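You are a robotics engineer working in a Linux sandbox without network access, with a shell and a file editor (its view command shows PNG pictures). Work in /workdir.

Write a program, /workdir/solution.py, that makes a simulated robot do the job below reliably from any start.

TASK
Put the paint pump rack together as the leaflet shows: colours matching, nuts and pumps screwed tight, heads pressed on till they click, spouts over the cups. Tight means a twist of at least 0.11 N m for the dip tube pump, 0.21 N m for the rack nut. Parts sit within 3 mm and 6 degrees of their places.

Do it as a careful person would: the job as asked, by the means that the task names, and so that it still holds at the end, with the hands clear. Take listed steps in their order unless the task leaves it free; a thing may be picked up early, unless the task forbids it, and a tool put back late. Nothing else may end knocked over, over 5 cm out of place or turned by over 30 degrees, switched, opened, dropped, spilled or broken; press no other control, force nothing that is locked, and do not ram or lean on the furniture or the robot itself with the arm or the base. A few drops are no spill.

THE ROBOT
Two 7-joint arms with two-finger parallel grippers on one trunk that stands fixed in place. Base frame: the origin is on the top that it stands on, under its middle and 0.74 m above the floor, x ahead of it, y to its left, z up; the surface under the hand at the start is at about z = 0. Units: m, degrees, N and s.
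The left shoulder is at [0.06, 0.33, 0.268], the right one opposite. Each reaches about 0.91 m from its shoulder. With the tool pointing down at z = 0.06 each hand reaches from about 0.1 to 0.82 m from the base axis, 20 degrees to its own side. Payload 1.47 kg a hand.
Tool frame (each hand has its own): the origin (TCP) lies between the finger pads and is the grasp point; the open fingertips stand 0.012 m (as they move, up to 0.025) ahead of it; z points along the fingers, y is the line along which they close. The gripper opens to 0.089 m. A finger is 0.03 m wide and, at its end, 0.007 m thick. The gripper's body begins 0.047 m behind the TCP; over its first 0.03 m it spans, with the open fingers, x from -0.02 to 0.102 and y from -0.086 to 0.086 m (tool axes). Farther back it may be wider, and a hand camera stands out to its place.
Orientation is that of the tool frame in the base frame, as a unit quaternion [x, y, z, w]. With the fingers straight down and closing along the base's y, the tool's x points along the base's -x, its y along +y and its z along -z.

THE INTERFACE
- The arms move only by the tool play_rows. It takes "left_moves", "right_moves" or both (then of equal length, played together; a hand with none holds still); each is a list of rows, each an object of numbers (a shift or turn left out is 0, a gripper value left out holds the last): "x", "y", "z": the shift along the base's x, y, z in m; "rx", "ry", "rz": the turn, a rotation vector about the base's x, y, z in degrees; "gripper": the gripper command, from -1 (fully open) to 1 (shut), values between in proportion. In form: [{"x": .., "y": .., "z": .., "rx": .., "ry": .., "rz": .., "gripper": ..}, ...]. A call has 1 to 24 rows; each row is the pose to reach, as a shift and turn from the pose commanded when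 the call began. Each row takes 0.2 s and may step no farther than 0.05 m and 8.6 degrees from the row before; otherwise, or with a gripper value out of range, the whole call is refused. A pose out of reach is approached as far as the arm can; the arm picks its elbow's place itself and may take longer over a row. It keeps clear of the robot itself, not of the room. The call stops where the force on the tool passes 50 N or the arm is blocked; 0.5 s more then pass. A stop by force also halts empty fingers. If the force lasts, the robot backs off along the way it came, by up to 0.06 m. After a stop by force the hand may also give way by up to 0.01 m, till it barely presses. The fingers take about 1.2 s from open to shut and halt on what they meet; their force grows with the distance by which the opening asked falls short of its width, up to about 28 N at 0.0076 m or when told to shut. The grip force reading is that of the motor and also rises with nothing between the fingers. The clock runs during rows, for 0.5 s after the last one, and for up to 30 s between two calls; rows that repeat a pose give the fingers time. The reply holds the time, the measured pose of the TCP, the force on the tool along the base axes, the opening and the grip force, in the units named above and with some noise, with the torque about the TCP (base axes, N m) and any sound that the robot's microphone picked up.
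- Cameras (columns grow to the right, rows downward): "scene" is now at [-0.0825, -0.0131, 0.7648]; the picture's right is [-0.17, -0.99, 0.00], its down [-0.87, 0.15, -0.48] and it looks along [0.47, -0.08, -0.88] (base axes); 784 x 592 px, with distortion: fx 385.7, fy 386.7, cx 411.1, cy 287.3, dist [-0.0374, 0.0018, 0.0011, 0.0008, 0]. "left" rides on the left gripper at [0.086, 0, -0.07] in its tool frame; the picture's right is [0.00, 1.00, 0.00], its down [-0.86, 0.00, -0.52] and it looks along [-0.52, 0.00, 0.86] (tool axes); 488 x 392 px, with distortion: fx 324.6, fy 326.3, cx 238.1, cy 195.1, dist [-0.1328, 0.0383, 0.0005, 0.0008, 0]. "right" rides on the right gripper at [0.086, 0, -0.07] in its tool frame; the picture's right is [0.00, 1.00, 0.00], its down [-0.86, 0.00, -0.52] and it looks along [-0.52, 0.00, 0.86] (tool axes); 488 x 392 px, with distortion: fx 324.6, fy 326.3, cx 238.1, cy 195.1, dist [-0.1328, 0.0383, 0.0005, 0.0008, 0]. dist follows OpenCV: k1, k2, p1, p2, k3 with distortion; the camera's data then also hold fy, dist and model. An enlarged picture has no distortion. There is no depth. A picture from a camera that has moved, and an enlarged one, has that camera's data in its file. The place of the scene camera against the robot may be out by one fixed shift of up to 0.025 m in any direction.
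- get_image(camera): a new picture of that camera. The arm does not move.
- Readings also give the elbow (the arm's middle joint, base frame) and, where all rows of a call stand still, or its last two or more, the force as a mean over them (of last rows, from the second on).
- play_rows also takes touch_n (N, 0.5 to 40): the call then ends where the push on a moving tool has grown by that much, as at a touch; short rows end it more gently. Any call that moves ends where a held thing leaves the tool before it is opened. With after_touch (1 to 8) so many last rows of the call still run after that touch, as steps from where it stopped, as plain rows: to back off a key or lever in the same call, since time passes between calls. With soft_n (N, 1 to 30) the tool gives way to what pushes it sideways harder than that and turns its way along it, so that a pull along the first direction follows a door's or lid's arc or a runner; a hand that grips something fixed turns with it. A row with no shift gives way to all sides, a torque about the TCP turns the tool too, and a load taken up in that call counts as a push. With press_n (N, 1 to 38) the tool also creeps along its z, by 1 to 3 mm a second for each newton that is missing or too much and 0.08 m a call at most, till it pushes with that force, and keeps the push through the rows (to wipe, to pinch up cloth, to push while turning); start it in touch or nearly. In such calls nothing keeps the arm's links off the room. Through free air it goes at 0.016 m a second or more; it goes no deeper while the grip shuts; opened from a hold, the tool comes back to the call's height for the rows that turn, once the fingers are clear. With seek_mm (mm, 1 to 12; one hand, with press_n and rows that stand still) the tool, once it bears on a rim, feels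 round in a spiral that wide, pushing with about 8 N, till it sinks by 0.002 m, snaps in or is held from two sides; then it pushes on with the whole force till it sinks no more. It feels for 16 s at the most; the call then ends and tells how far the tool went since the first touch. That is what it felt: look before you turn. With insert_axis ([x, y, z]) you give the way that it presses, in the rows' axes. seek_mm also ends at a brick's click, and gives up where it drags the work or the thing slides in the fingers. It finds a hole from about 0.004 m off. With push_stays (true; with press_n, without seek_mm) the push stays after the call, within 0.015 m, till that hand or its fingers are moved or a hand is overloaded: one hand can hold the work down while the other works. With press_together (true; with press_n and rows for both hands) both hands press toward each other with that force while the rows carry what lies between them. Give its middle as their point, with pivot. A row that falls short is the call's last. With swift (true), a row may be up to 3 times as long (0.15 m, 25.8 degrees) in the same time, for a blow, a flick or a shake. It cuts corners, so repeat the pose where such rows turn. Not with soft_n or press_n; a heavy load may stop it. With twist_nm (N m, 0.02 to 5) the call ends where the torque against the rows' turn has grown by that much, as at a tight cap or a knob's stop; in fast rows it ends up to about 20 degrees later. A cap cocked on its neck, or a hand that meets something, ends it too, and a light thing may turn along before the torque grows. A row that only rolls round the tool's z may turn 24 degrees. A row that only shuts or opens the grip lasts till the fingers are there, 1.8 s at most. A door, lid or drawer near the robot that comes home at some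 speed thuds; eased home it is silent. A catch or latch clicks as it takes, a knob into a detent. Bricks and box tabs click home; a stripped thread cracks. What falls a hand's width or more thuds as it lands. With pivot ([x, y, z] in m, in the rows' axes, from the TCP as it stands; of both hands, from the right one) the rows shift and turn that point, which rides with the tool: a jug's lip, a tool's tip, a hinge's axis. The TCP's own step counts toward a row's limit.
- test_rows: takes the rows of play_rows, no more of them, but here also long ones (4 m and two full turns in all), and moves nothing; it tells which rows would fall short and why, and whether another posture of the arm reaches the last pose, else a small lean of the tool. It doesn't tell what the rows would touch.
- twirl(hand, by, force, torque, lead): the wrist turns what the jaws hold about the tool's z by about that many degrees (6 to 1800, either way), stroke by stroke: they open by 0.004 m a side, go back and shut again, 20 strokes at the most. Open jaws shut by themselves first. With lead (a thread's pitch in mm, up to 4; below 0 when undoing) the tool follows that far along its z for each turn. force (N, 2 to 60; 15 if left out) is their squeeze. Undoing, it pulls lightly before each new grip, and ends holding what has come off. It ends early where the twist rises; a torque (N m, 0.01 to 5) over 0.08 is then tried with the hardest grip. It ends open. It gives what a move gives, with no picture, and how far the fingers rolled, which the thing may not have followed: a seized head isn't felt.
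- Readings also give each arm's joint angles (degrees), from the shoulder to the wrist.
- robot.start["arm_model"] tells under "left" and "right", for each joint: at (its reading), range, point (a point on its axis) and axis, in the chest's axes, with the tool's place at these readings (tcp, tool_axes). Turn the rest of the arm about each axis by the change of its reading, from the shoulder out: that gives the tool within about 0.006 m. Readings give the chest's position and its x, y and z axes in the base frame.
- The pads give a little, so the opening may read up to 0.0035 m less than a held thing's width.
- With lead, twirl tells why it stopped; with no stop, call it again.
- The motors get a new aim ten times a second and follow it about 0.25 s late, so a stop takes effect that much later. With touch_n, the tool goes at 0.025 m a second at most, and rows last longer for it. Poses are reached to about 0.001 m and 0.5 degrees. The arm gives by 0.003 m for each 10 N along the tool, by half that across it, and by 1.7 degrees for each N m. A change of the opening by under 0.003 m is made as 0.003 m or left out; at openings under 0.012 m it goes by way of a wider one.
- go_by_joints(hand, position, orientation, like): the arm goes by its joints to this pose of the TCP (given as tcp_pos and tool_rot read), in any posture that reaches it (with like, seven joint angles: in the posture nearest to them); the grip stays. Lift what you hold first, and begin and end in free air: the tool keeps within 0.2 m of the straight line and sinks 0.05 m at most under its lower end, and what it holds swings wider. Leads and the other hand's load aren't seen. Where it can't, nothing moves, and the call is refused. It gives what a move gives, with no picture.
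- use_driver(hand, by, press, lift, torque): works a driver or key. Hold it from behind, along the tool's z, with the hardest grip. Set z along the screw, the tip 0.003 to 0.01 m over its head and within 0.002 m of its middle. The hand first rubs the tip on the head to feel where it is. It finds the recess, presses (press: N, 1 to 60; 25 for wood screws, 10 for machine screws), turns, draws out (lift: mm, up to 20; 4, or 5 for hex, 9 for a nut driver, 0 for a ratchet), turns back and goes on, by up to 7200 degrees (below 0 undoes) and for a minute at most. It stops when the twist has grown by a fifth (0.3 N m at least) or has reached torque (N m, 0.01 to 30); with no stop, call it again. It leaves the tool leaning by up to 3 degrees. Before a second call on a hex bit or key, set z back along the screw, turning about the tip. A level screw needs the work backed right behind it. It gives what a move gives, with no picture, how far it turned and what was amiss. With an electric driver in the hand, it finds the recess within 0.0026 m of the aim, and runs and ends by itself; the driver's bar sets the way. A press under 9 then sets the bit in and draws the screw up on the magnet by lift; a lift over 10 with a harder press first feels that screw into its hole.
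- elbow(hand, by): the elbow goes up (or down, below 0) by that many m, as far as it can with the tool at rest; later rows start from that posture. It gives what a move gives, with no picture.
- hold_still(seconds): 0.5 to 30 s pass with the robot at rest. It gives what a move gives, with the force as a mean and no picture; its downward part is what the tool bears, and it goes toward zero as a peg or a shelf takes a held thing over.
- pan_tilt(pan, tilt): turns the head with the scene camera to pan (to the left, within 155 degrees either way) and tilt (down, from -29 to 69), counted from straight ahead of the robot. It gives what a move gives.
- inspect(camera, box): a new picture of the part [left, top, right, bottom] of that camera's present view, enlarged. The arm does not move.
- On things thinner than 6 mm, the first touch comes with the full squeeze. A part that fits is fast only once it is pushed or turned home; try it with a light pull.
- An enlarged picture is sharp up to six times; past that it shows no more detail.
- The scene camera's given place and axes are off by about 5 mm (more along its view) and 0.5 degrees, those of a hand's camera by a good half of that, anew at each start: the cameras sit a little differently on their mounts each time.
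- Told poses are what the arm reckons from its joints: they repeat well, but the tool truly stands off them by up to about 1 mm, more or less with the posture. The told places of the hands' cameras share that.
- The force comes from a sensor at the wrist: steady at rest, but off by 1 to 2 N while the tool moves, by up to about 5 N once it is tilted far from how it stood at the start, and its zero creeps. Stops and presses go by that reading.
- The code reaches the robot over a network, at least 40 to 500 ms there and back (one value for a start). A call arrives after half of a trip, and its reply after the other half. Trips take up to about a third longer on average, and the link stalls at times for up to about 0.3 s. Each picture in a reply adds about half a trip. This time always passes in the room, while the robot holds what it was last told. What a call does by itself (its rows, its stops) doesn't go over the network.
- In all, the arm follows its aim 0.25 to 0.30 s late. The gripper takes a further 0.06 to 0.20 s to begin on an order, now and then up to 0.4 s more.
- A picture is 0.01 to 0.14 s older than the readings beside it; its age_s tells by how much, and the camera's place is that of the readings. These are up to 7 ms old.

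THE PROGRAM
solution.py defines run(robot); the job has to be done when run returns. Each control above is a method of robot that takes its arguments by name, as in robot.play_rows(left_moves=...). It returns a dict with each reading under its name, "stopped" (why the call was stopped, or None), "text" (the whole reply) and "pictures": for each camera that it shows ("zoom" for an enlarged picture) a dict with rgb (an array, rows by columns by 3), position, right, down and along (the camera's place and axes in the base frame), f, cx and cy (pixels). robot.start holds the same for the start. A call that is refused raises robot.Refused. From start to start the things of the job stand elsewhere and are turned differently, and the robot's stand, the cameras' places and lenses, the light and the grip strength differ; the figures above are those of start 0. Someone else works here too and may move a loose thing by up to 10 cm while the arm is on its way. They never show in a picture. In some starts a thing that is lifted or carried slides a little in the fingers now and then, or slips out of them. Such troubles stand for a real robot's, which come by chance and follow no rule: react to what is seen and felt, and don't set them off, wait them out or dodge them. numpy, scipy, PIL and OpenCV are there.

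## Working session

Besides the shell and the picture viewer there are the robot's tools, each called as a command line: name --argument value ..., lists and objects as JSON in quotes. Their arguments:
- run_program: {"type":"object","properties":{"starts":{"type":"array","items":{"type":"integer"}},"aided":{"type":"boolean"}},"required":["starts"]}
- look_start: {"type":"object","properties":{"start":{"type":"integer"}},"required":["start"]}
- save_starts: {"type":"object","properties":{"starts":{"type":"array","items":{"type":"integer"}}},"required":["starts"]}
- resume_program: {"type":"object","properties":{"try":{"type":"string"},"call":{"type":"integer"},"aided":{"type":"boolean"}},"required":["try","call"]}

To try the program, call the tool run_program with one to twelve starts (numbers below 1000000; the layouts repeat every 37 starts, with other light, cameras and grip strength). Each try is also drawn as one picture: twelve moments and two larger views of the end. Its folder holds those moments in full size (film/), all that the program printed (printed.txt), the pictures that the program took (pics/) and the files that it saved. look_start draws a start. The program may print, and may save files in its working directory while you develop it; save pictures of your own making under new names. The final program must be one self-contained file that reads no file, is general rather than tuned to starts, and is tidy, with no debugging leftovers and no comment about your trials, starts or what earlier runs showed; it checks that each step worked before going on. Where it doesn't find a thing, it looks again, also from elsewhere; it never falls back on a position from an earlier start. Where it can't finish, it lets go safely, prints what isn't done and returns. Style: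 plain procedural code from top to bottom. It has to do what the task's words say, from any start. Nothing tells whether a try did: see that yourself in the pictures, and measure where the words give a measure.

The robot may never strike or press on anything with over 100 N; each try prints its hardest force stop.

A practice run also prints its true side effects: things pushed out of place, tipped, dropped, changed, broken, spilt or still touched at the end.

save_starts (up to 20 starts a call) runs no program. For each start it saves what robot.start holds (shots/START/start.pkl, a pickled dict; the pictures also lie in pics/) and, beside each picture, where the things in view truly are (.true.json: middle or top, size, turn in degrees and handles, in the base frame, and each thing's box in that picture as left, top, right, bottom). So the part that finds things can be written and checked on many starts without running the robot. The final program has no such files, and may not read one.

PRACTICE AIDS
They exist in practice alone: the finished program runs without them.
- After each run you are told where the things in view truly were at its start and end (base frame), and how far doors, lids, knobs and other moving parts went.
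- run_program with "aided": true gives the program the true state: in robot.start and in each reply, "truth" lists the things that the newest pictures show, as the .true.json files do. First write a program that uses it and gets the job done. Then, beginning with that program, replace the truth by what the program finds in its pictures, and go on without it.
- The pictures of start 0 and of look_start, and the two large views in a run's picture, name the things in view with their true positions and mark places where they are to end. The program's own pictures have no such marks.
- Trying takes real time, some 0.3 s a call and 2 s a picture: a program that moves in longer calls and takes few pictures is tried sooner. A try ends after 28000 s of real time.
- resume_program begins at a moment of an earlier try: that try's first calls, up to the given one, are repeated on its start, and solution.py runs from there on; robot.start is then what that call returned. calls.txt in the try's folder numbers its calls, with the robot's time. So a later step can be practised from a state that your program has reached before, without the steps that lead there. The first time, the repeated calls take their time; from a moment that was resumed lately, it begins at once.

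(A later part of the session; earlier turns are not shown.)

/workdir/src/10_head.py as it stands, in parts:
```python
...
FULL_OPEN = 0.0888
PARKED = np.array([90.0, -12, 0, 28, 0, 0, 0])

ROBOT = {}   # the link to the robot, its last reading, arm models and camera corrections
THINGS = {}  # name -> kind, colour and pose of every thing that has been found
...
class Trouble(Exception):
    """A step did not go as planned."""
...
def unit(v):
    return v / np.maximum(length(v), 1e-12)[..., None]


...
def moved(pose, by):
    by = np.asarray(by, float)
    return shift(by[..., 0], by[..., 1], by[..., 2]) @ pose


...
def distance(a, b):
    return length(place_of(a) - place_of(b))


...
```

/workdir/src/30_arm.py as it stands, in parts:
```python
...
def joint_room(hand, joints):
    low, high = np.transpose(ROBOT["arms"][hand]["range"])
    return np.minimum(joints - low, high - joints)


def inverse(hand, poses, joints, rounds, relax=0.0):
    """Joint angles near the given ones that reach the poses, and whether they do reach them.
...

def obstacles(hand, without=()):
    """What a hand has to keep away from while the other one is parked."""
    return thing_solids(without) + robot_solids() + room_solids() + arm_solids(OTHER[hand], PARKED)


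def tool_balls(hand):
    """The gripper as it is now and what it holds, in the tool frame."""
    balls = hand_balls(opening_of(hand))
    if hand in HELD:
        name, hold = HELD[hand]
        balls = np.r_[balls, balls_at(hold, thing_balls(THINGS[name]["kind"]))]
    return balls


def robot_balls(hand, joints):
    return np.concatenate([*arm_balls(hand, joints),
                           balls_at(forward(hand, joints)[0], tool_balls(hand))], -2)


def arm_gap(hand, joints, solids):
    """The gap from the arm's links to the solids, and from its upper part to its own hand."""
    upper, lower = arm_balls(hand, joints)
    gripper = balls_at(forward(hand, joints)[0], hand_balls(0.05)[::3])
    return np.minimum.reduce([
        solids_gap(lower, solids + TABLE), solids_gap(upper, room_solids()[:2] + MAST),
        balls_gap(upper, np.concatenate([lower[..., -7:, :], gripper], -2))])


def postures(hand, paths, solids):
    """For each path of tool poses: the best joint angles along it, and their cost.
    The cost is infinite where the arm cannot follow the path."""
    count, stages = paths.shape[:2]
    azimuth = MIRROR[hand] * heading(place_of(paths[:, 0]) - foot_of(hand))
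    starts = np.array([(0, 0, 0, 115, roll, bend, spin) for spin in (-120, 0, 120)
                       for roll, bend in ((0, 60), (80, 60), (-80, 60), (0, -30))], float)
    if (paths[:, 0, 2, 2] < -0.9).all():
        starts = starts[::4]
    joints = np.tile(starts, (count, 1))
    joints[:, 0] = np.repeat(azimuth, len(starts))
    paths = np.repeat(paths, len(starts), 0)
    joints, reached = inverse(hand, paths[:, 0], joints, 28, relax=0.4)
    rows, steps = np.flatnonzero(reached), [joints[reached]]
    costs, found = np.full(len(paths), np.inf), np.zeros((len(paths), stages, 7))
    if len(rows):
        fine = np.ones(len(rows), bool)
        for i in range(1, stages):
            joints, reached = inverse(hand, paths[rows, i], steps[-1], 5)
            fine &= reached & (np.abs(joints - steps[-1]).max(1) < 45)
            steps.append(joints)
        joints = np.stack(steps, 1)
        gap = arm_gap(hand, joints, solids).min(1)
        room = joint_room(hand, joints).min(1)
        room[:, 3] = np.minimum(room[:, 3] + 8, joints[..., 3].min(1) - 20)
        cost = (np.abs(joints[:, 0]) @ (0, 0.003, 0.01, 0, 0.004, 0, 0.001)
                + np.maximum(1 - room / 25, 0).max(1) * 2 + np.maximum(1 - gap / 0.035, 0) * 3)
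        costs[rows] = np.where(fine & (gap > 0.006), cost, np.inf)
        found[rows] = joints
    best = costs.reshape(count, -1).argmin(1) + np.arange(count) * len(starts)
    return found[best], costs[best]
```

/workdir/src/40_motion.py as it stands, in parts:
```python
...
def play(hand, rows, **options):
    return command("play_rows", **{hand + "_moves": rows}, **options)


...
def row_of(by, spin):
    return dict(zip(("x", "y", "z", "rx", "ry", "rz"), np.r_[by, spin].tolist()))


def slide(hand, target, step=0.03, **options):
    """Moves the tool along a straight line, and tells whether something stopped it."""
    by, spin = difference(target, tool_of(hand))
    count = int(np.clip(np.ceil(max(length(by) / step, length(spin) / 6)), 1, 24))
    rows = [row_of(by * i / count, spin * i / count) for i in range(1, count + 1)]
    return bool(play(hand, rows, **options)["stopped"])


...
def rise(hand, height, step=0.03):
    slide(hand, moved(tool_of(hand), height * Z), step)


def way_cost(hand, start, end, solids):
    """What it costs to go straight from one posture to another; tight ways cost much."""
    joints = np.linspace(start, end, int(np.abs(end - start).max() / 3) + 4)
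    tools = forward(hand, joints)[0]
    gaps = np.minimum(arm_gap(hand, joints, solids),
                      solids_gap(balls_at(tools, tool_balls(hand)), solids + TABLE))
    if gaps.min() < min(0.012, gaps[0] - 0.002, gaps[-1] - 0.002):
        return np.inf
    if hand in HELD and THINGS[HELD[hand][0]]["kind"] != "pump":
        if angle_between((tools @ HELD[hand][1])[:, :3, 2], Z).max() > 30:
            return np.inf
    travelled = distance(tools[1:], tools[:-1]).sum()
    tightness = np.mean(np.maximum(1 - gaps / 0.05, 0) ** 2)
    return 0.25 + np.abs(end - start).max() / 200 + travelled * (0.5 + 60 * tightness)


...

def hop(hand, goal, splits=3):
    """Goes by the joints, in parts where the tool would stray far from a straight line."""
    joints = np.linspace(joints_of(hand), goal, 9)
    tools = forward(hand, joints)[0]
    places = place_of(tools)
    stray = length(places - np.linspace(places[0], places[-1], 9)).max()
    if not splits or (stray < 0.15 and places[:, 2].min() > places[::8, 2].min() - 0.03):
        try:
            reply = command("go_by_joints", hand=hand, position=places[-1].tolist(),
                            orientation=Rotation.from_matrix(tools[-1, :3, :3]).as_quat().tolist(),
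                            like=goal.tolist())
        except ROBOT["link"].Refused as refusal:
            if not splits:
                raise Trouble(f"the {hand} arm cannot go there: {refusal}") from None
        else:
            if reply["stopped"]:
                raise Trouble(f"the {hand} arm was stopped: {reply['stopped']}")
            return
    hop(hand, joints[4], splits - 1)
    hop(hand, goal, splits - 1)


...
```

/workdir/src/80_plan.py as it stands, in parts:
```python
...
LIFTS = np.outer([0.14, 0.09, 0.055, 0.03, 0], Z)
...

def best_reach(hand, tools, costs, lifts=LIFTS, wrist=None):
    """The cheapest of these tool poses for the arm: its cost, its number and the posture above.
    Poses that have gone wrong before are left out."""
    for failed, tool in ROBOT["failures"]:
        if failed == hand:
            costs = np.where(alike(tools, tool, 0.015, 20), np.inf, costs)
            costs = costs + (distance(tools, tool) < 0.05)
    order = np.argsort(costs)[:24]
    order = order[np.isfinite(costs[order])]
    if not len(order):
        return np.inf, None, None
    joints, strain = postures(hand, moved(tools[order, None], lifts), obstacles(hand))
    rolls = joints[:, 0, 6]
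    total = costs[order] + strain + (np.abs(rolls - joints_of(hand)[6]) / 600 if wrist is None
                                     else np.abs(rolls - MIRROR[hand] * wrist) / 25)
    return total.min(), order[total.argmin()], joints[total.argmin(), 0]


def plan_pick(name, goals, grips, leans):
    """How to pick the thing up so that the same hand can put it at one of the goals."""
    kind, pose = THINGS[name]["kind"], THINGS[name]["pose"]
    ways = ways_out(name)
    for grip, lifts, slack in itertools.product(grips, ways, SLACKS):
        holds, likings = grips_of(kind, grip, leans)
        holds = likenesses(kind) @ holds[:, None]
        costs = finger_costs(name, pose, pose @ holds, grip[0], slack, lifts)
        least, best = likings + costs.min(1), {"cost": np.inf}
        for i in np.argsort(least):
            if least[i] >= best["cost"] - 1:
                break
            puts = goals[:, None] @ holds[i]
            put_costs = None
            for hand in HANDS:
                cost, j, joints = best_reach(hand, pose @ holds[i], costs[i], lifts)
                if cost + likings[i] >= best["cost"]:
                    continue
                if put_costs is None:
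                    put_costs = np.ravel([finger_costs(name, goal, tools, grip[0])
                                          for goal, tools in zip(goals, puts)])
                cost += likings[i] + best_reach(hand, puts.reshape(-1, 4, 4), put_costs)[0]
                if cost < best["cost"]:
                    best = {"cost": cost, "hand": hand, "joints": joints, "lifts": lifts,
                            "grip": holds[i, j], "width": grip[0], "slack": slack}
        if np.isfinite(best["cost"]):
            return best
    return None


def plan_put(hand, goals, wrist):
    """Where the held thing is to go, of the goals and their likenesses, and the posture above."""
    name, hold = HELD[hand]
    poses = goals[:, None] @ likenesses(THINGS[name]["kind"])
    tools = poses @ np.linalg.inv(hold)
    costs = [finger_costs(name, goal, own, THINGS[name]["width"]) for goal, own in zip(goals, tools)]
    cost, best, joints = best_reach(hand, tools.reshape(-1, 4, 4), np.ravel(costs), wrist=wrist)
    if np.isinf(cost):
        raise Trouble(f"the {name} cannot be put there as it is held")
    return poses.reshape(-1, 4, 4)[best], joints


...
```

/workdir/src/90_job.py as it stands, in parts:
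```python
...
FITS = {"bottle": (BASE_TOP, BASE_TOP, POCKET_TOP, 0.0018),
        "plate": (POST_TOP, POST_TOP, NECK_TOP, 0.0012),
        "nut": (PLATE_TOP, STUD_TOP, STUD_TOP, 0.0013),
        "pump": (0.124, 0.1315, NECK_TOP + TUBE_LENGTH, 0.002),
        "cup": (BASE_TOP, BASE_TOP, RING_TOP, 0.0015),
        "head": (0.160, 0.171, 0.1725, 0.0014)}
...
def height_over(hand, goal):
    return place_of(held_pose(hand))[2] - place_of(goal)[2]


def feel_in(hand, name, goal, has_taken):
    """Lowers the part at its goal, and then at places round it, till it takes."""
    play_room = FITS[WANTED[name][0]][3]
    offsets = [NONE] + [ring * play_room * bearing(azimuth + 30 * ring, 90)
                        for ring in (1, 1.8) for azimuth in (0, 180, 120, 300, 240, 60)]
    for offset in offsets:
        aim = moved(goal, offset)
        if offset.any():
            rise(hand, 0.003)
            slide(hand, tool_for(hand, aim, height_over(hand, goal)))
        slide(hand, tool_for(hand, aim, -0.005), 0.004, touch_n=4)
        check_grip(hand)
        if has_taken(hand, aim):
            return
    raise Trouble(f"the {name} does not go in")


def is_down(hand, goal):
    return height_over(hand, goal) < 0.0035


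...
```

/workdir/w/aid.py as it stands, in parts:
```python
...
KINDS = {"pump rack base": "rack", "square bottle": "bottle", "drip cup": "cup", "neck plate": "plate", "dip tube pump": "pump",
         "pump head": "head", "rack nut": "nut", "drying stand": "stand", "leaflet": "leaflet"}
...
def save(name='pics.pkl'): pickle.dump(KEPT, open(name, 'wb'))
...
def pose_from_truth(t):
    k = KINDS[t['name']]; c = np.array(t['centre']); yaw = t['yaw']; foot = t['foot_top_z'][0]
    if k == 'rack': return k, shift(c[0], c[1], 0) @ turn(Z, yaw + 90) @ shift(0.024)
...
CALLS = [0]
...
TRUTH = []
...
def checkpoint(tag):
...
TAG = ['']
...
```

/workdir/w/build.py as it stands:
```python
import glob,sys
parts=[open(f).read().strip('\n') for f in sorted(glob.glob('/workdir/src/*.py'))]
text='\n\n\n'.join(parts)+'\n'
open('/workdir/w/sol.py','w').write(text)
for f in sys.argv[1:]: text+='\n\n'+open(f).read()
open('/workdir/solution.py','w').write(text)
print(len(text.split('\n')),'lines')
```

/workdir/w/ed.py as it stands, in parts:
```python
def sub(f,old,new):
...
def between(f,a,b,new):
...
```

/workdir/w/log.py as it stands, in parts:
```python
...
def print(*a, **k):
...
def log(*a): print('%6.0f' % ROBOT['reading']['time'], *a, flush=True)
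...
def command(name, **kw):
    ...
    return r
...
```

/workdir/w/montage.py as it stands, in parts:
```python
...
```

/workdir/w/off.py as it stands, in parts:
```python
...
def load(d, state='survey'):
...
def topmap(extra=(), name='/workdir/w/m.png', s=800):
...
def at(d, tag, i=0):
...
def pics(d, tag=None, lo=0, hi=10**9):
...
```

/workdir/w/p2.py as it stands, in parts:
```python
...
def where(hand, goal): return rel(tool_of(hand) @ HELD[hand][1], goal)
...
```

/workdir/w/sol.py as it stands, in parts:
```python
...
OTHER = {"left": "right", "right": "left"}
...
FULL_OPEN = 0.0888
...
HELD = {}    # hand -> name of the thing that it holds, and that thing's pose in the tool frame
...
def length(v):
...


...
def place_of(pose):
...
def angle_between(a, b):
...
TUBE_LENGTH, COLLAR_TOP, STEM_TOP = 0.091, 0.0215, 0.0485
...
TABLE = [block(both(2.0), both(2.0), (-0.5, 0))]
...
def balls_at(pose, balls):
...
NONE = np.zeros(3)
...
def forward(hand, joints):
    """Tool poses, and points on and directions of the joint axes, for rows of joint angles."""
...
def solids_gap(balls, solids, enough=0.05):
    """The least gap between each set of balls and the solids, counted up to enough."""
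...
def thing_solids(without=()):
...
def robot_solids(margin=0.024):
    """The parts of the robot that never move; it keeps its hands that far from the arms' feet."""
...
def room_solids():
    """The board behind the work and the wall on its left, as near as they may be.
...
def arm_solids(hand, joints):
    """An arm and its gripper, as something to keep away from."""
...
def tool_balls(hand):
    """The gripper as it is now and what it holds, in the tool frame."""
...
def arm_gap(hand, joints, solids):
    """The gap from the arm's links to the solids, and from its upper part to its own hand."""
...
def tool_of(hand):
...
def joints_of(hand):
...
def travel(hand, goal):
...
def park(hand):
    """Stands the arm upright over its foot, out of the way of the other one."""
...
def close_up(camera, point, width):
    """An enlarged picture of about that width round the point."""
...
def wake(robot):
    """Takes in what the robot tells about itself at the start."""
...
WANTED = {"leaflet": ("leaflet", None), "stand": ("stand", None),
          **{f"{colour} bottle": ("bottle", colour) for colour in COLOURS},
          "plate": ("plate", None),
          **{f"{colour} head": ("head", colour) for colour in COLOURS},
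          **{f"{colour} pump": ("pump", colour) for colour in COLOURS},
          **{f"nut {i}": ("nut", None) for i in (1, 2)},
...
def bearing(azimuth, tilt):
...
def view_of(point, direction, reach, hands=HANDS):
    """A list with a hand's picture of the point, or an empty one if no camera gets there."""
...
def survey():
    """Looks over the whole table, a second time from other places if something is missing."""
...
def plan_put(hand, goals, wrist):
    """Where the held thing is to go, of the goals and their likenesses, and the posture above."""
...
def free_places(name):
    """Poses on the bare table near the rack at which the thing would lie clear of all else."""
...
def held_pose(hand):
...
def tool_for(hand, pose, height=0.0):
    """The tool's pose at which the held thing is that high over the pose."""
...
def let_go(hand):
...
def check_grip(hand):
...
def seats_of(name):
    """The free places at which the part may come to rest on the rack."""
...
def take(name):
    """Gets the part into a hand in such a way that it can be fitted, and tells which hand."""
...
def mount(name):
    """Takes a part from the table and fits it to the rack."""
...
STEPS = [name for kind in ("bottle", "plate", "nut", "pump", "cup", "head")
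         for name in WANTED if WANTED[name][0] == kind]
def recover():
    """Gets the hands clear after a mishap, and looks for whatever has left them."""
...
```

resume_program --try "031_start32" --call 331 --aided true

```text
start 32: the program ran to its end; ended at 922 s after 102 calls; force stops 0; side effects: pr pump0 is still touched; picture: runs/033_start32/film.png
truly, at the start (base frame, m): pump rack base middle [0.42, -0.002, 0.066], turned 87.0 degrees; square bottle middle [0.345, 0.3, 0.061], turned -23.0 degrees; drip cup middle [0.229, 0.352, 0.02], turned -132.0 degrees; square bottle middle [0.471, 0.399, 0.061], turned 22.0 degrees; drip cup middle [0.441, 0.286, 0.02], turned 15.0 degrees; square bottle middle [0.091, 0.158, 0.061], turned -113.0 degrees; drip cup middle [0.2, 0.112, 0.02], turned 4.0 degrees; neck plate middle [0.27, -0.043, 0.004], turned -93.0 degrees; dip tube pump middle [0.478, -0.516, 0.019], turned 55.0 degrees; pump head middle [0.384, -0.491, 0.014], turned 24.0 degrees; dip tube pump middle [0.344, -0.545, 0.015], turned -88.0 degrees; pump head middle [0.168, -0.012, 0.014], turned -60.0 degrees; dip tube pump middle [0.238, -0.391, 0.015], turned 21.0 degrees; pump head middle [0.233, -0.277, 0.014], turned 173.0 degrees; rack nut middle [0.223, 0.203, 0.01], turned -56.0 degrees; rack nut middle [0.165, -0.241, 0.01], turned 180.0 degrees
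truly, at the end (base frame, m): pump rack base middle [0.419, -0.013, 0.066], turned 88.0 degrees; square bottle middle [0.392, -0.097, 0.078], turned -92.0 degrees; drip cup middle [0.229, 0.352, 0.02], turned -132.0 degrees; square bottle middle [0.395, -0.011, 0.078], turned -93.0 degrees; drip cup middle [0.441, 0.286, 0.02], turned 15.0 degrees; square bottle middle [0.398, 0.073, 0.078], turned -92.0 degrees; drip cup middle [0.2, 0.112, 0.02], turned 4.0 degrees; neck plate middle [0.395, -0.012, 0.118], turned -92.0 degrees; dip tube pump middle [0.394, -0.095, 0.121], turned 38.0 degrees; pump head middle [0.384, -0.491, 0.014], turned 24.0 degrees; dip tube pump middle [0.344, -0.545, 0.015], turned -88.0 degrees; pump head middle [0.168, -0.012, 0.014], turned -60.0 degrees; dip tube pump middle [0.238, -0.391, 0.015], turned 21.0 degrees; pump head middle [0.233, -0.277, 0.014], turned 173.0 degrees; rack nut middle [0.389, -0.162, 0.132], turned -42.0 degrees; rack nut middle [0.401, 0.138, 0.132], turned -85.0 degrees
([0.39, -0.089, 0.078], 0), ([0.39, -0.089, 0.11], 0)]
(4, -1) touch [0.5, -0.2, 11.1] [-4.2, -4.6, 1.9]
   F [-0.8 -1.   1.9] lever [22.5647 16.1289 17.9898]
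    truth [([0.389, -0.09, 0.079], 1), ([0.391, -0.087, 0.12], 3)]
   seek ([4.9, 1.9, -0.9], [-0.4, 1.6, 0.3]) the right tool went since the first touch: [-0.0024, -0.0051, -0.007] | stopped in row 4 (right hand): it sank and bears again, or is held from two sides; the commanded pose is now the measured one 823.4
    truth [([0.389, -0.091, 0.078], 1), ([0.39, -0.091, 0.111], 1)]
(2, 1) touch [-0.7, 0.1, 12.4] [0.6, -0.5, 0.2]
   F [-1.1  8.5  0.4] lever [-4.5824 -0.5737 -0.4113]
    truth [([0.387, -0.091, 0.079], 1), ([0.384, -0.091, 0.123], 16)]
   seek ([3.5, 4.4, 3.5], [-0.7, 0.6, 2.0]) the right tool went since the first touch: [-0.0004, -0.0046, -0.0024] | stopped in row 4 (right hand): it sank and bears again, or is held from two sides; the commanded pose is now the measured one 843.1
    truth [([0.388, -0.092, 0.078], 0), ([0.386, -0.094, 0.115], 10)]
(2, -3) touch [-0.0, -0.2, 3.6] [0.6, 0.0, 0.8]
    truth [([0.387, -0.091, 0.078], 0), ([0.386, -0.092, 0.115], 11)]
(0, 1) touch [0.3, 0.4, 12.1] [1.5, -3.4, 0.4]
   F [-0.8 -0.9  1.9] lever [-1.0872  8.7406  3.6825]
    truth [([0.387, -0.091, 0.079], 1), ([0.384, -0.089, 0.123], 12)]
   seek ([6.2, 4.5, -1.1], [-0.5, 1.4, 1.3]) the right tool went since the first touch: [-0.0025, -0.0064, -0.0068] | stopped in row 4 (right hand): it sank and bears again, or is held from two sides; the commanded pose is now the measured one 873.2
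    truth [([0.387, -0.092, 0.078], 0), ([0.387, -0.092, 0.11], 0)]
(3.5, 0.5) touch [-0.5, 0.9, 12.0] [0.4, -0.6, 0.8]
   F [ 2.7  8.6 -0.5] lever [-6.9735  2.0414 -2.5449]
    truth [([0.388, -0.092, 0.079], 1), ([0.386, -0.092, 0.123], 17)]
   seek ([4.9, 3.8, 2.7], [-0.8, 0.3, 3.0]) the right tool went since the first touch: [-0.0015, -0.0047, -0.0047] | stopped in row 4 (right hand): it sank and bears again, or is held from two sides; the commanded pose is now the measured one 894.1
    truth [([0.388, -0.093, 0.078], 0), ([0.386, -0.096, 0.115], 13)]
(1, -1) touch [0.2, 1.0, 4.4] [-0.1, -2.6, 1.4]
   F [-1.  -3.2  5.6] lever [ 4.3545 -3.9812 -1.4974]
    truth [([0.387, -0.092, 0.078], 1), ([0.384, -0.092, 0.117], 14)]
   seek ([4.7, 4.0, -1.2], [-1.3, 0.6, -2.6]) the right tool went since the first touch: [-0.0008, -0.0063, -0.0048] 921.5
    truth [([0.388, -0.092, 0.078], 1), ([0.388, -0.092, 0.111], 1)]
```

```bash
cd /workdir && cat runs/033_start32/printed.txt | cut -c1-260 | head -30
```

```text
(0, 0) touch [-0.0, 0.1, 6.7] [0.7, 0.0, 0.6]
   F [-0.5 -0.5  5.2] lever [16.1483  0.214   1.5733]
    truth [([0.39, -0.086, 0.078], 0), ([0.389, -0.085, 0.117], 0)]
   seek ([-0.7, 2.3, 0.1], [-0.4, -0.3, 0.1]) the right tool went since the first touch: [0.0016, -0.0014, -0.0068] | stopped in row 4 (right hand): it sank and bears again, or is held from two sides; the commanded pose is now the measured one 774.1
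    truth [([0.391, -0.086, 0.078], 0), ([0.391, -0.086, 0.11], 0)]
(2, -1) touch [-0.1, 0.0, 6.9] [0.8, 0.1, 1.0]
   F [-0.8 -0.4  5.2] lever [-10.7004  -7.2731  -2.2057]
    truth [([0.389, -0.087, 0.078], 0), ([0.39, -0.086, 0.117], 1)]
   seek ([2.2, 2.3, -0.0], [-0.1, 1.1, 0.4]) the right tool went since the first touch: [-0.0011, -0.0036, -0.0063] | stopped in row 4 (right hand): it sank and bears again, or is held from two sides; the commanded pose is now the measured one 796.0
    truth [([0.39, -0.089, 0.078], 0), ([0.39, -0.089, 0.11], 0)]
(4, -1) touch [0.5, -0.2, 11.1] [-4.2, -4.6, 1.9]
   F [-0.8 -1.   1.9] lever [22.5647 16.1289 17.9898]
    truth [([0.389, -0.09, 0.079], 1), ([0.391, -0.087, 0.12], 3)]
   seek ([4.9, 1.9, -0.9], [-0.4, 1.6, 0.3]) the right tool went since the first touch: [-0.0024, -0.0051, -0.007] | stopped in row 4 (right hand): it sank and bears again, or is held from two sides; the commanded pose is now the measured one 823.4
    truth [([0.389, -0.091, 0.078], 1), ([0.39, -0.091, 0.111], 1)]
(2, 1) touch [-0.7, 0.1, 12.4] [0.6, -0.5, 0.2]
   F [-1.1  8.5  0.4] lever [-4.5824 -0.5737 -0.4113]
    truth [([0.387, -0.091, 0.079], 1), ([0.384, -0.091, 0.123], 16)]
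   seek ([3.5, 4.4, 3.5], [-0.7, 0.6, 2.0]) the right tool went since the first touch: [-0.0004, -0.0046, -0.0024] | stopped in row 4 (right hand): it sank and bears again, or is held from two sides; the commanded pose is now the measured one 843.1
    truth [([0.388, -0.092, 0.078], 0), ([0.386, -0.094, 0.115], 10)]
(2, -3) touch [-0.0, -0.2, 3.6] [0.6, 0.0, 0.8]
    truth [([0.387, -0.091, 0.078], 0), ([0.386, -0.092, 0.115], 11)]
(0, 1) touch [0.3, 0.4, 12.1] [1.5, -3.4, 0.4]
   F [-0.8 -0.9  1.9] lever [-1.0872  8.7406  3.6825]
    truth [([0.387, -0.091, 0.079], 1), ([0.384, -0.089, 0.123], 12)]
   seek ([6.2, 4.5, -1.1], [-0.5, 1.4, 1.3]) the right tool went since the first touch: [-0.0025, -0.0064, -0.0068] | stopped in row 4 (right hand): it sank and bears again, or is held from two sides; the commanded pose is now the measured one 873.2
    truth [([0.387, -0.092, 0.078], 0), ([0.387, -0.092, 0.11], 0)]
(3.5, 0.5) touch [-0.5, 0.9, 12.0] [0.4, -0.6, 0.8]
   F [ 2.7  8.6 -0.5] lever [-6.9735  2.0414 -2.5449]
    truth [([0.388, -0.092, 0.079], 1), ([0.386, -0.092, 0.123], 17)]
```

```bash
cd /workdir/w && cat ed.py && cat > t.py <<'E'
from off import *
for d in ('031_start26',):
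    at(d,'end'); print(HELD.keys(), joints_of('left'), place_of(tool_of('left')), tool_of('left')[:3,2])
    hand='left'
    goal,joints=plan_put(hand,free_places('blue head'),None)
    print(joints, place_of(goal))
    solids = (thing_solids() + robot_solids() + room_solids() + arm_solids(OTHER[hand], joints_of(OTHER[hand])))
    J=np.linspace(joints_of(hand),joints,20); T=forward(hand,J)[0]
    print(arm_gap(hand,J,solids)); print(solids_gap(balls_at(T,tool_balls(hand)),solids+TABLE)); print(angle_between((T@HELD[hand][1])[:,:3,2],Z))
d='031_start21'
at(d,'plate',0); I=topmap(); 
V=pics(d,'plate'); print([(v['n'],v['camera'],list(v['held'])) for v in V])
at(d,'end'); I2=topmap(); cv2.imwrite('m.png',np.vstack([I,I2])[::2,::2])
E
python3 t.py; grep -A8 'CP plate 177' ../runs/031_start21/log.txt;  sed -n '176,208p' ../runs/031_start21/calls.txt | tr '\n' ';'
```

```text
def sub(f,old,new):
    s=open('/workdir/src/'+f).read(); assert old in s,(f,old); open('/workdir/src/'+f,'w').write(s.replace(old,new))
def between(f,a,b,new):
    s=open('/workdir/src/'+f).read(); i=s.index(a); j=s.index(b,i+1) if b else len(s); open('/workdir/src/'+f,'w').write(s[:i]+new+s[j:])
dict_keys(['left']) [  61.2   18.1    3.9   94.1   21.5  123.8 -155.6] [ 0.1183 -0.0084  0.2893] [-0.6267  0.5991 -0.4983]
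[   6.8704    8.1642   -1.8336  161.0025 -100.8985  -61.7542   12.2624] [0.23   0.0451 0.    ]
[ 0.05    0.05    0.05    0.05    0.05    0.05    0.0459  0.032   0.0228  0.0159  0.0099  0.0046  0.0019 -0.0022 -0.0048 -0.0071  0.0021  0.0283  0.05
  0.05  ]
[ 0.05    0.05    0.05    0.05    0.0201 -0.0065 -0.0249 -0.0226 -0.0123 -0.0134 -0.0073 -0.0065 -0.0113 -0.0151 -0.0174 -0.0284 -0.0163 -0.0039  0.0257
  0.05  ]
[ 0.0815 14.5046 28.2372 40.9076 52.2913 62.155  70.2673 76.4182 80.4451 82.2588 81.8569 79.3158 74.7665 68.3663 60.2782 50.662  39.6729 27.464  14.188
  0.    ]
[(184, 'right', []), (185, 'scene', []), (188, 'right', []), (189, 'scene', []), (201, 'right', ['right']), (202, 'scene', ['right']), (209, 'right', []), (210, 'scene', []), (213, 'right', []), (214, 'scene', [])]
CP plate 177 t 312.7 real 355
   313  plan plate  ('right', 5.9, 0.014, 0.047, 'lean', 0, 'way', [0.0, 0.0, 0.03]) cpu 0.7
   328   recheck nut 2 True ([-1.8, -1.2, 0.0], [-0.0, 0.0, 0.0])
plate: the right arm finds no free way
   353   set_down plate
   356   hold 0.35 ([0.2, 0.5, -0.7], [0.1, -0.3, 0.2]) w 0.0472
CP plate 206 t 368.9 real 392
   369  plan plate  ('right', 4.4, 0.014, 0.047, 'lean', 0, 'way', [0.0, 0.0, 0.03]) cpu 0.6
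   380   recheck plate True ([41.6, 44.4, -0.2], [0.1, 0.2, 179.9])
176 312.9 s inspect;177 313.4 s inspect;178 317.6 s go_by_joints;179 319.8 s go_by_joints;180 323.2 s go_by_joints;181 324.9 s go_by_joints;182 326.6 s go_by_joints;183 328.2 s play_rows;184 328.6 s get_image;185 329.0 s inspect;186 333.5 s play_rows;187 335.4 s play_rows;188 335.6 s inspect;189 336.1 s inspect;190 337.3 s play_rows;191 338.4 s play_rows;192 339.4 s play_rows;193 341.6 s play_rows;194 343.1 s play_rows;195 344.3 s play_rows;196 345.5 s play_rows;197 347.0 s play_rows;198 348.6 s play_rows;199 352.8 s play_rows;200 355.8 s go_by_joints;201 356.1 s get_image;202 356.5 s inspect;203 362.4 s play_rows;204 365.3 s play_rows;205 367.1 s play_rows;206 368.9 s play_rows;207 371.1 s go_by_joints;208 372.7 s play_rows;
```

View /workdir/w/m.png

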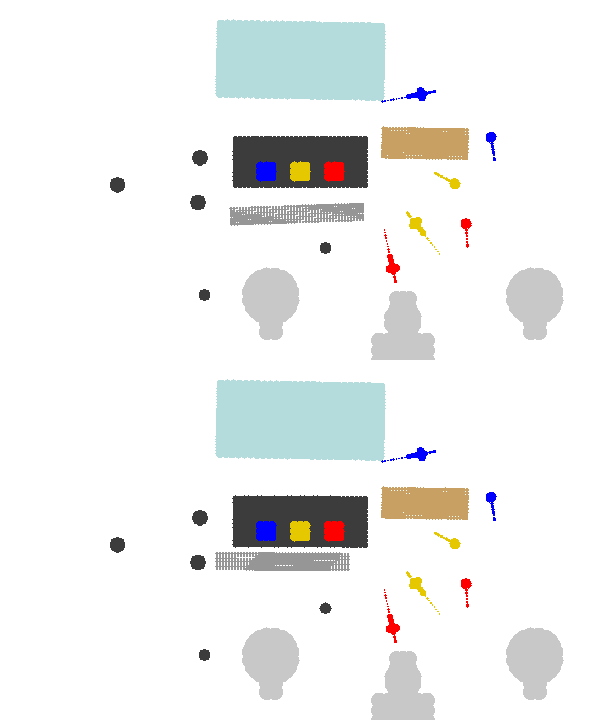

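```bash
cd /workdir/w && cat > t.py <<'E'
from ed import *
# postures near a given one
sub('30_arm.py','''def postures(hand, paths, solids):
    """For each path of tool poses: the best joint angles along it, and their cost.
    The cost is infinite where the arm cannot follow the path."""''','''def postures(hand, paths, solids, near=None):
    """For each path of tool poses: the best joint angles along it, if need be near given ones,
    and their cost. The cost is infinite where the arm cannot follow the path."""''')
sub('30_arm.py','''    joints = np.tile(starts, (count, 1))
    joints[:, 0] = np.repeat(azimuth, len(starts))
''','''    if near is not None:
        starts = np.r_[starts, [near]]
    joints = np.tile(starts, (count, 1))
    joints[:, 0] = np.repeat(azimuth, len(starts))
''')
sub('30_arm.py','''        costs[rows] = np.where(fine''','''        if near is not None:
            cost += np.abs(joints[:, 0] - near)[:, 2:].max(1) / 100
        costs[rows] = np.where(fine''')
between('40_motion.py','''    if hand in HELD and THINGS[HELD[hand][0]]["kind"] != "pump":''','def hop(','''    tilt = np.ptp(angle_between((tools @ HELD[hand][1])[:, :3, 2], Z)) if hand in HELD else 0
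    travelled = distance(tools[1:], tools[:-1]).sum()
    tightness = np.mean(np.maximum(1 - gaps / 0.05, 0) ** 2)
    return 0.25 + np.abs(end - start).max() / 200 + tilt / 30 + travelled * (0.5 + 60 * tightness)


def cheapest_way(hand, stops, solids):
    """The best chain of stops that leads from the first one to the second, or None."""
    costs, ways, done = np.r_[0, np.full(len(stops) - 1, np.inf)], {0: []}, []
    while 1 not in done:
        i = min(set(range(len(stops))) - set(done), key=costs.__getitem__)
        if np.isinf(costs[i]):
            return None
        done.append(i)
        for j in set(range(len(stops))) - set(done):
            if costs[i] + 0.25 * (1 + (j != 1)) < min(costs[j] + 0.25 * (j != 1), costs[1]):
                cost = costs[i] + way_cost(hand, stops[i], stops[j], solids)
                if cost < costs[j]:
                    costs[j], ways[j] = cost, ways[i] + [stops[j]]
    return ways[1]


def find_way(hand, goal):
    """The postures by way of which the arm gets to the goal posture. Stops above both ends
    are tried first, and then stops that are strewn round the straight way as well."""
    solids = obstacles(hand, joints_of(OTHER[hand]))
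    ends = np.array([joints_of(hand), goal])
    twice = np.r_[ends, ends]
    higher = moved(forward(hand, twice)[0], np.outer([0.1, 0.1, 0.2, 0.2], Z))
    higher, reached = inverse(hand, higher, twice, 12)
    aloft = [(azimuth, -25, 0, bend, 0, 60, spin) for bend in (60, 105)
             for azimuth, spin in (ends[0, ::6], ends[1, ::6], (20, ends[:, 6].mean()))]
    strewn = np.repeat(np.linspace(*ends, 4), 100, 0)
    strewn = RANDOM.permutation(strewn + RANDOM.normal(0, 22, strewn.shape))
    strewn = strewn[(joint_room(hand, strewn).min(1) > 8) & (gap_at(hand, strewn, solids) > 0.03)]
    for count in (0, 20, 60):
        way = cheapest_way(hand, np.r_[ends, higher[reached], aloft, strewn[:count]], solids)
        if way:
            return way
    raise Trouble(f"the {hand} arm finds no free way")


''')
sub('40_motion.py','''    tools = forward(hand, joints)[0]
    gaps = np.minimum(arm_gap(hand, joints, solids),
                      solids_gap(balls_at(tools, tool_balls(hand)), solids + TABLE))
''','''    tools, gaps = forward(hand, joints)[0], gap_at(hand, joints, solids)
''')
between('30_arm.py','def robot_balls(','def arm_gap(','')
sub('30_arm.py','''def postures(hand''','''def gap_at(hand, joints, solids):
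    """The gap that the arm, its gripper and its load keep in each of these postures."""
    balls = balls_at(forward(hand, joints)[0], tool_balls(hand))
    return np.minimum(arm_gap(hand, joints, solids), solids_gap(balls, solids + TABLE))


def postures(hand''')
between('30_arm.py','def obstacles(','def tool_balls(','''def obstacles(hand, other_joints=PARKED):
    """What an arm has to keep away from while the other one is in that posture."""
    return thing_solids() + robot_solids() + room_solids() + arm_solids(OTHER[hand], other_joints)


''')
sub('10_head.py','''PARKED = np.array([90.0, -12, 0, 28, 0, 0, 0])
''','''PARKED = np.array([90.0, -12, 0, 28, 0, 0, 0])
RANDOM = np.random.default_rng(0)
''')
sub('80_plan.py','def best_reach(hand, tools, costs, lifts=LIFTS, wrist=None):','def best_reach(hand, tools, costs, lifts=LIFTS, near=None, wrist=None):')
sub('80_plan.py','obstacles(hand))\n    rolls','obstacles(hand), near)\n    rolls')
sub('80_plan.py','''                cost += likings[i] + best_reach(hand, puts.reshape(-1, 4, 4), put_costs)[0]''','''                cost += likings[i] + best_reach(hand, puts.reshape(-1, 4, 4), put_costs,
                                                near=joints)[0]''')
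sub('80_plan.py','''np.ravel(costs), wrist=wrist)''','''np.ravel(costs),
                                    near=joints_of(hand), wrist=wrist)''')
between('90_job.py','def feel_in(','def is_down(','''def load_of(hand):
    return np.array([ROBOT["reading"][hand + "_force"], ROBOT["reading"][hand + "_torque"]])


def bearing_side(hand):
    """Presses lightly, and tells by the torque on which side of its axis the held part bears."""
    before = load_of(hand)
    play(hand, [row_of(-0.002 * Z, NONE)] * 3)
    force, torque = load_of(hand) - before
    torque += np.cross(place_of(tool_of(hand)) - place_of(held_pose(hand)), force)
    return unit(np.cross(force, torque) * (1, 1, 0)) * (force[2] > 1.5)


def feel_in(hand, name, goal, has_taken):
    """Lowers the part at its goal, and then at places round it, till it takes.
    A pump's collar is instead moved on to the side at which it bears on the neck."""
    kind, aim = WANTED[name][0], goal
    if kind == "pump" and slide(hand, tool_for(hand, goal, 0.013), touch_n=4):
        raise Trouble(f"the tube of the {name} does not go in")
    for ring, azimuth in [*itertools.product((1, 1.8), (0, 180, 120, 300, 240, 60)), (0, 0)]:
        slide(hand, tool_for(hand, aim, -0.005), 0.001 if kind == "pump" else 0.004, touch_n=4)
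        check_grip(hand)
        if has_taken(hand, aim):
            return
        if kind == "pump":
            aim = moved(aim, FITS[kind][3] * bearing_side(hand))
        else:
            aim = moved(goal, ring * FITS[kind][3] * bearing(azimuth + 30 * ring, 90))
        rise(hand, 0.004)
        slide(hand, tool_for(hand, aim, height_over(hand, goal)))
    raise Trouble(f"the {name} does not go in")


''')
sub('90_job.py','NECK_TOP + TUBE_LENGTH, 0.002)','NECK_TOP + TUBE_LENGTH, 0.0009)')
E
python3 t.py; cd ..; grep -n "robot_balls\|obstacles(" src/*; python3 w/build.py; cd w; cat > t.py <<'E'
from off import *
import time
at('031_start26','end'); hand='left'
t=time.time(); goal,joints=plan_put(hand,free_places('blue head'),None); print(joints, time.time()-t)
print(np.array(find_way(hand,joints)), time.time()-t)
print(np.array(find_way(hand,np.array([6.87,8.16,-1.83,161,-100.9,-61.75,12.26]))), time.time()-t)
E
python3 t.py; grep -h "^CP" ../runs/031_start20/log.txt ../runs/031_start32/log.txt | cut -d' ' -f2,3 | tr '\n' ';'
```

```text
src/30_arm.py:132:def obstacles(hand, other_joints=PARKED):
src/40_motion.py:91:    solids = obstacles(hand, joints_of(OTHER[hand]))
src/50_camera.py:87:        solids = obstacles(hand)
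src/75_watch.py:52:        tools, solids = tool @ turn(Z, np.arange(0, 360, 20)), obstacles(hand)
src/80_plan.py:89:    joints, strain = postures(hand, moved(tools[order, None], lifts), obstacles(hand), near)
1938 lines
[   6.8704    8.1642   -1.8336  161.0025 -100.8985  -61.7542   12.2624] 0.1630246639251709
[[  59.5791   23.9641    3.1097   54.685    38.8314  154.6136 -133.2601]
 [   9.1529  -11.0135   -1.5786  152.9119 -111.5011  -67.9862   41.7025]
 [   6.8704    8.1642   -1.8336  161.0025 -100.8985  -61.7542   12.2624]] 0.8453118801116943
[[  59.5791   23.9641    3.1097   54.685    38.8314  154.6136 -133.2601]
 [   9.1522  -11.0149   -1.5747  152.9078 -111.5033  -67.9836   41.6992]
 [   6.87      8.16     -1.83    161.     -100.9     -61.75     12.26  ]] 1.4822604656219482
survey 74;red_bottle 74;yellow_bottle 110;blue_bottle 142;plate 174;nut_1 233;nut_2 281;red_pump 330;yellow_pump 382;blue_pump 445;blue_pump 525;cup_1 581;cup_2 614;cup_3 651;red_head 682;yellow_head 738;blue_head 788;end 878;survey 74;red_bottle 74;yellow_bottle 108;blue_bottle 139;plate 174;nut_1 205;nut_2 250;red_pump 300;red_pump 381;yellow_pump 447;blue_pump 508;cup_1 568;cup_2 601;cup_3 640;red_head 676;yellow_head 736;blue_head 785;end 842;
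```

```bash
cd /workdir && python3 -c "
import json
for t in json.load(open('shots/3/pics/000_scene.true.json'))['things'][:20]:
    if 'pump' in t['name']: print(t)
" | cut -c1-400 | head -4; cat > w/drops.py <<'E'
DROPS = []
RNG = [None]
def drop(hand, name):
    """dev: emulate a slip-out at a random moment of the carry"""
    u = RNG[0].random(); w = THINGS[name]['width']
    g = float(1 - 2 * (w + 0.008) / FULL_OPEN)
    goal, joints = plan_put(hand, seats_of(name), None)
    if u < 0.15:
        rise(hand, -RNG[0].uniform(0.02, 0.1)); v = 0.05 * Z; kind = 'lift'
    elif u < 0.6:
        way = [joints_of(hand)] + find_way(hand, joints); k = RNG[0].integers(len(way) - 1); f = RNG[0].uniform(0.05, 0.9)
        for j in way[1:k + 1]: hop(hand, j)
        j = way[k] + f * (way[k + 1] - way[k]); hop(hand, j)
        v = unit(place_of(forward(hand, (j + 0.05 * (way[k + 1] - way[k]))[None])[0][0]) - place_of(tool_of(hand))) * RNG[0].uniform(0.03, 0.09); kind = 'travel'
    else:
        travel(hand, joints); k = WANTED[name][0]
        low = FITS[k][2] - FITS[k][1] + 0.035
        slide(hand, tool_for(hand, goal, RNG[0].uniform(min(low, 0.14), 0.14))); v = -0.015 * Z; kind = 'descent'
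    p = place_of(held_pose(hand))
    play(hand, [dict(row_of(v * i / 4, NONE), gripper=g) for i in range(1, 5)])
    log('DROP', name, kind, p.round(3), v.round(2))
    return kind, p
def run(robot):
    wake(robot); survey()
    seed = int(abs(place_of(THINGS['rack']['pose'])[1]) * 1e4); RNG[0] = np.random.default_rng(seed)
    import os; s = int(os.getcwd().split('start')[-1])
    mounted = STEPS[:{0: 1, 1: 3}.get(s % 4, 4)]
    try:
        for name in STEPS:
            if s % 4 == 0 and 'plate' == name: continue
            try:
                if name in mounted: mount(name); continue
                TAG[0] = name
                hand = take(name); kind, p = drop(hand, name); let_go(hand); rise(hand, 0.05)
                command('hold_still', seconds=2)
                command('get_image', camera='scene'); ts = list(TRUTH)
                old = THINGS.pop(name); n0 = CALLS[0]
                place = p * (1, 1, 0) + 0.03 * Z
                views = []
                for azimuth, tilt in ((0, 0), (0, 35), (90, 35), (180, 35), (270, 35)):
                    views += view_of(place, bearing(azimuth, tilt), 0.36); ts += TRUTH
                park(hand); park(OTHER[hand]); views.append(close_up('scene', place, 0.5)); ts += TRUTH
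                others = [place_of(t['pose']) for t in THINGS.values() if t['kind'] == old['kind']]
                c = [t for t in ts if KINDS.get(t['name']) == old['kind']]
                t = max(c, key=lambda t: min([length((np.array(t['centre']) - o)[:2]) for o in others] + [1]) - 0.1 * length((np.array(t['centre']) - p)[:2]))
                builtins.print(name, kind, 'h %.2f' % p[2], 'moved', (np.array(t['centre']) - p)[:2].round(2), 'z', t['centre'][2], 'tilt', t['tilt'])
                checkpoint('drop_' + name.replace(' ', '_'))
                DROPS.append(dict(name=name, thing=old, kind=kind, p=p, truth=t, lo=n0, hi=CALLS[0]))
                THINGS[name] = dict(old, pose=pose_from_truth(t)[1])
            except Trouble as e:
                builtins.print(name, 'TROUBLE', e)
                try: recover()
                except Trouble as e: builtins.print(e)
    finally:
        pickle.dump(DROPS, open('drops.pkl', 'wb')); save()
E
python3 w/build.py w/aid.py w/log.py w/drops.py
```

```text
{'name': 'pump rack base', 'centre': [0.376, 0.071, 0.066], 'size': [0.34, 0.132, 0.131], 'yaw': -89.0, 'tilt': 0, 'foot_top_z': [0.0, 0.131], 'box': [318, 211, 470, 289]}
{'name': 'dip tube pump', 'centre': [0.503, -0.484, 0.019], 'size': [0.038, 0.038, 0.14], 'yaw': 132.0, 'tilt': 90, 'foot_top_z': [-0.005, 0.044], 'box': [604, 211, 651, 251]}
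{'name': 'pump head', 'centre': [0.161, -0.067, 0.014], 'size': [0.03, 0.076, 0.027], 'yaw': 179.0, 'tilt': 0, 'foot_top_z': [0.0, 0.027], 'box': [432, 343, 470, 361]}
{'name': 'dip tube pump', 'centre': [0.412, -0.306, 0.082], 'size': [0.038, 0.038, 0.14], 'yaw': 96.0, 'tilt': 12, 'foot_top_z': [0.008, 0.156], 'box': [558, 224, 582, 254]}
2143 lines
```

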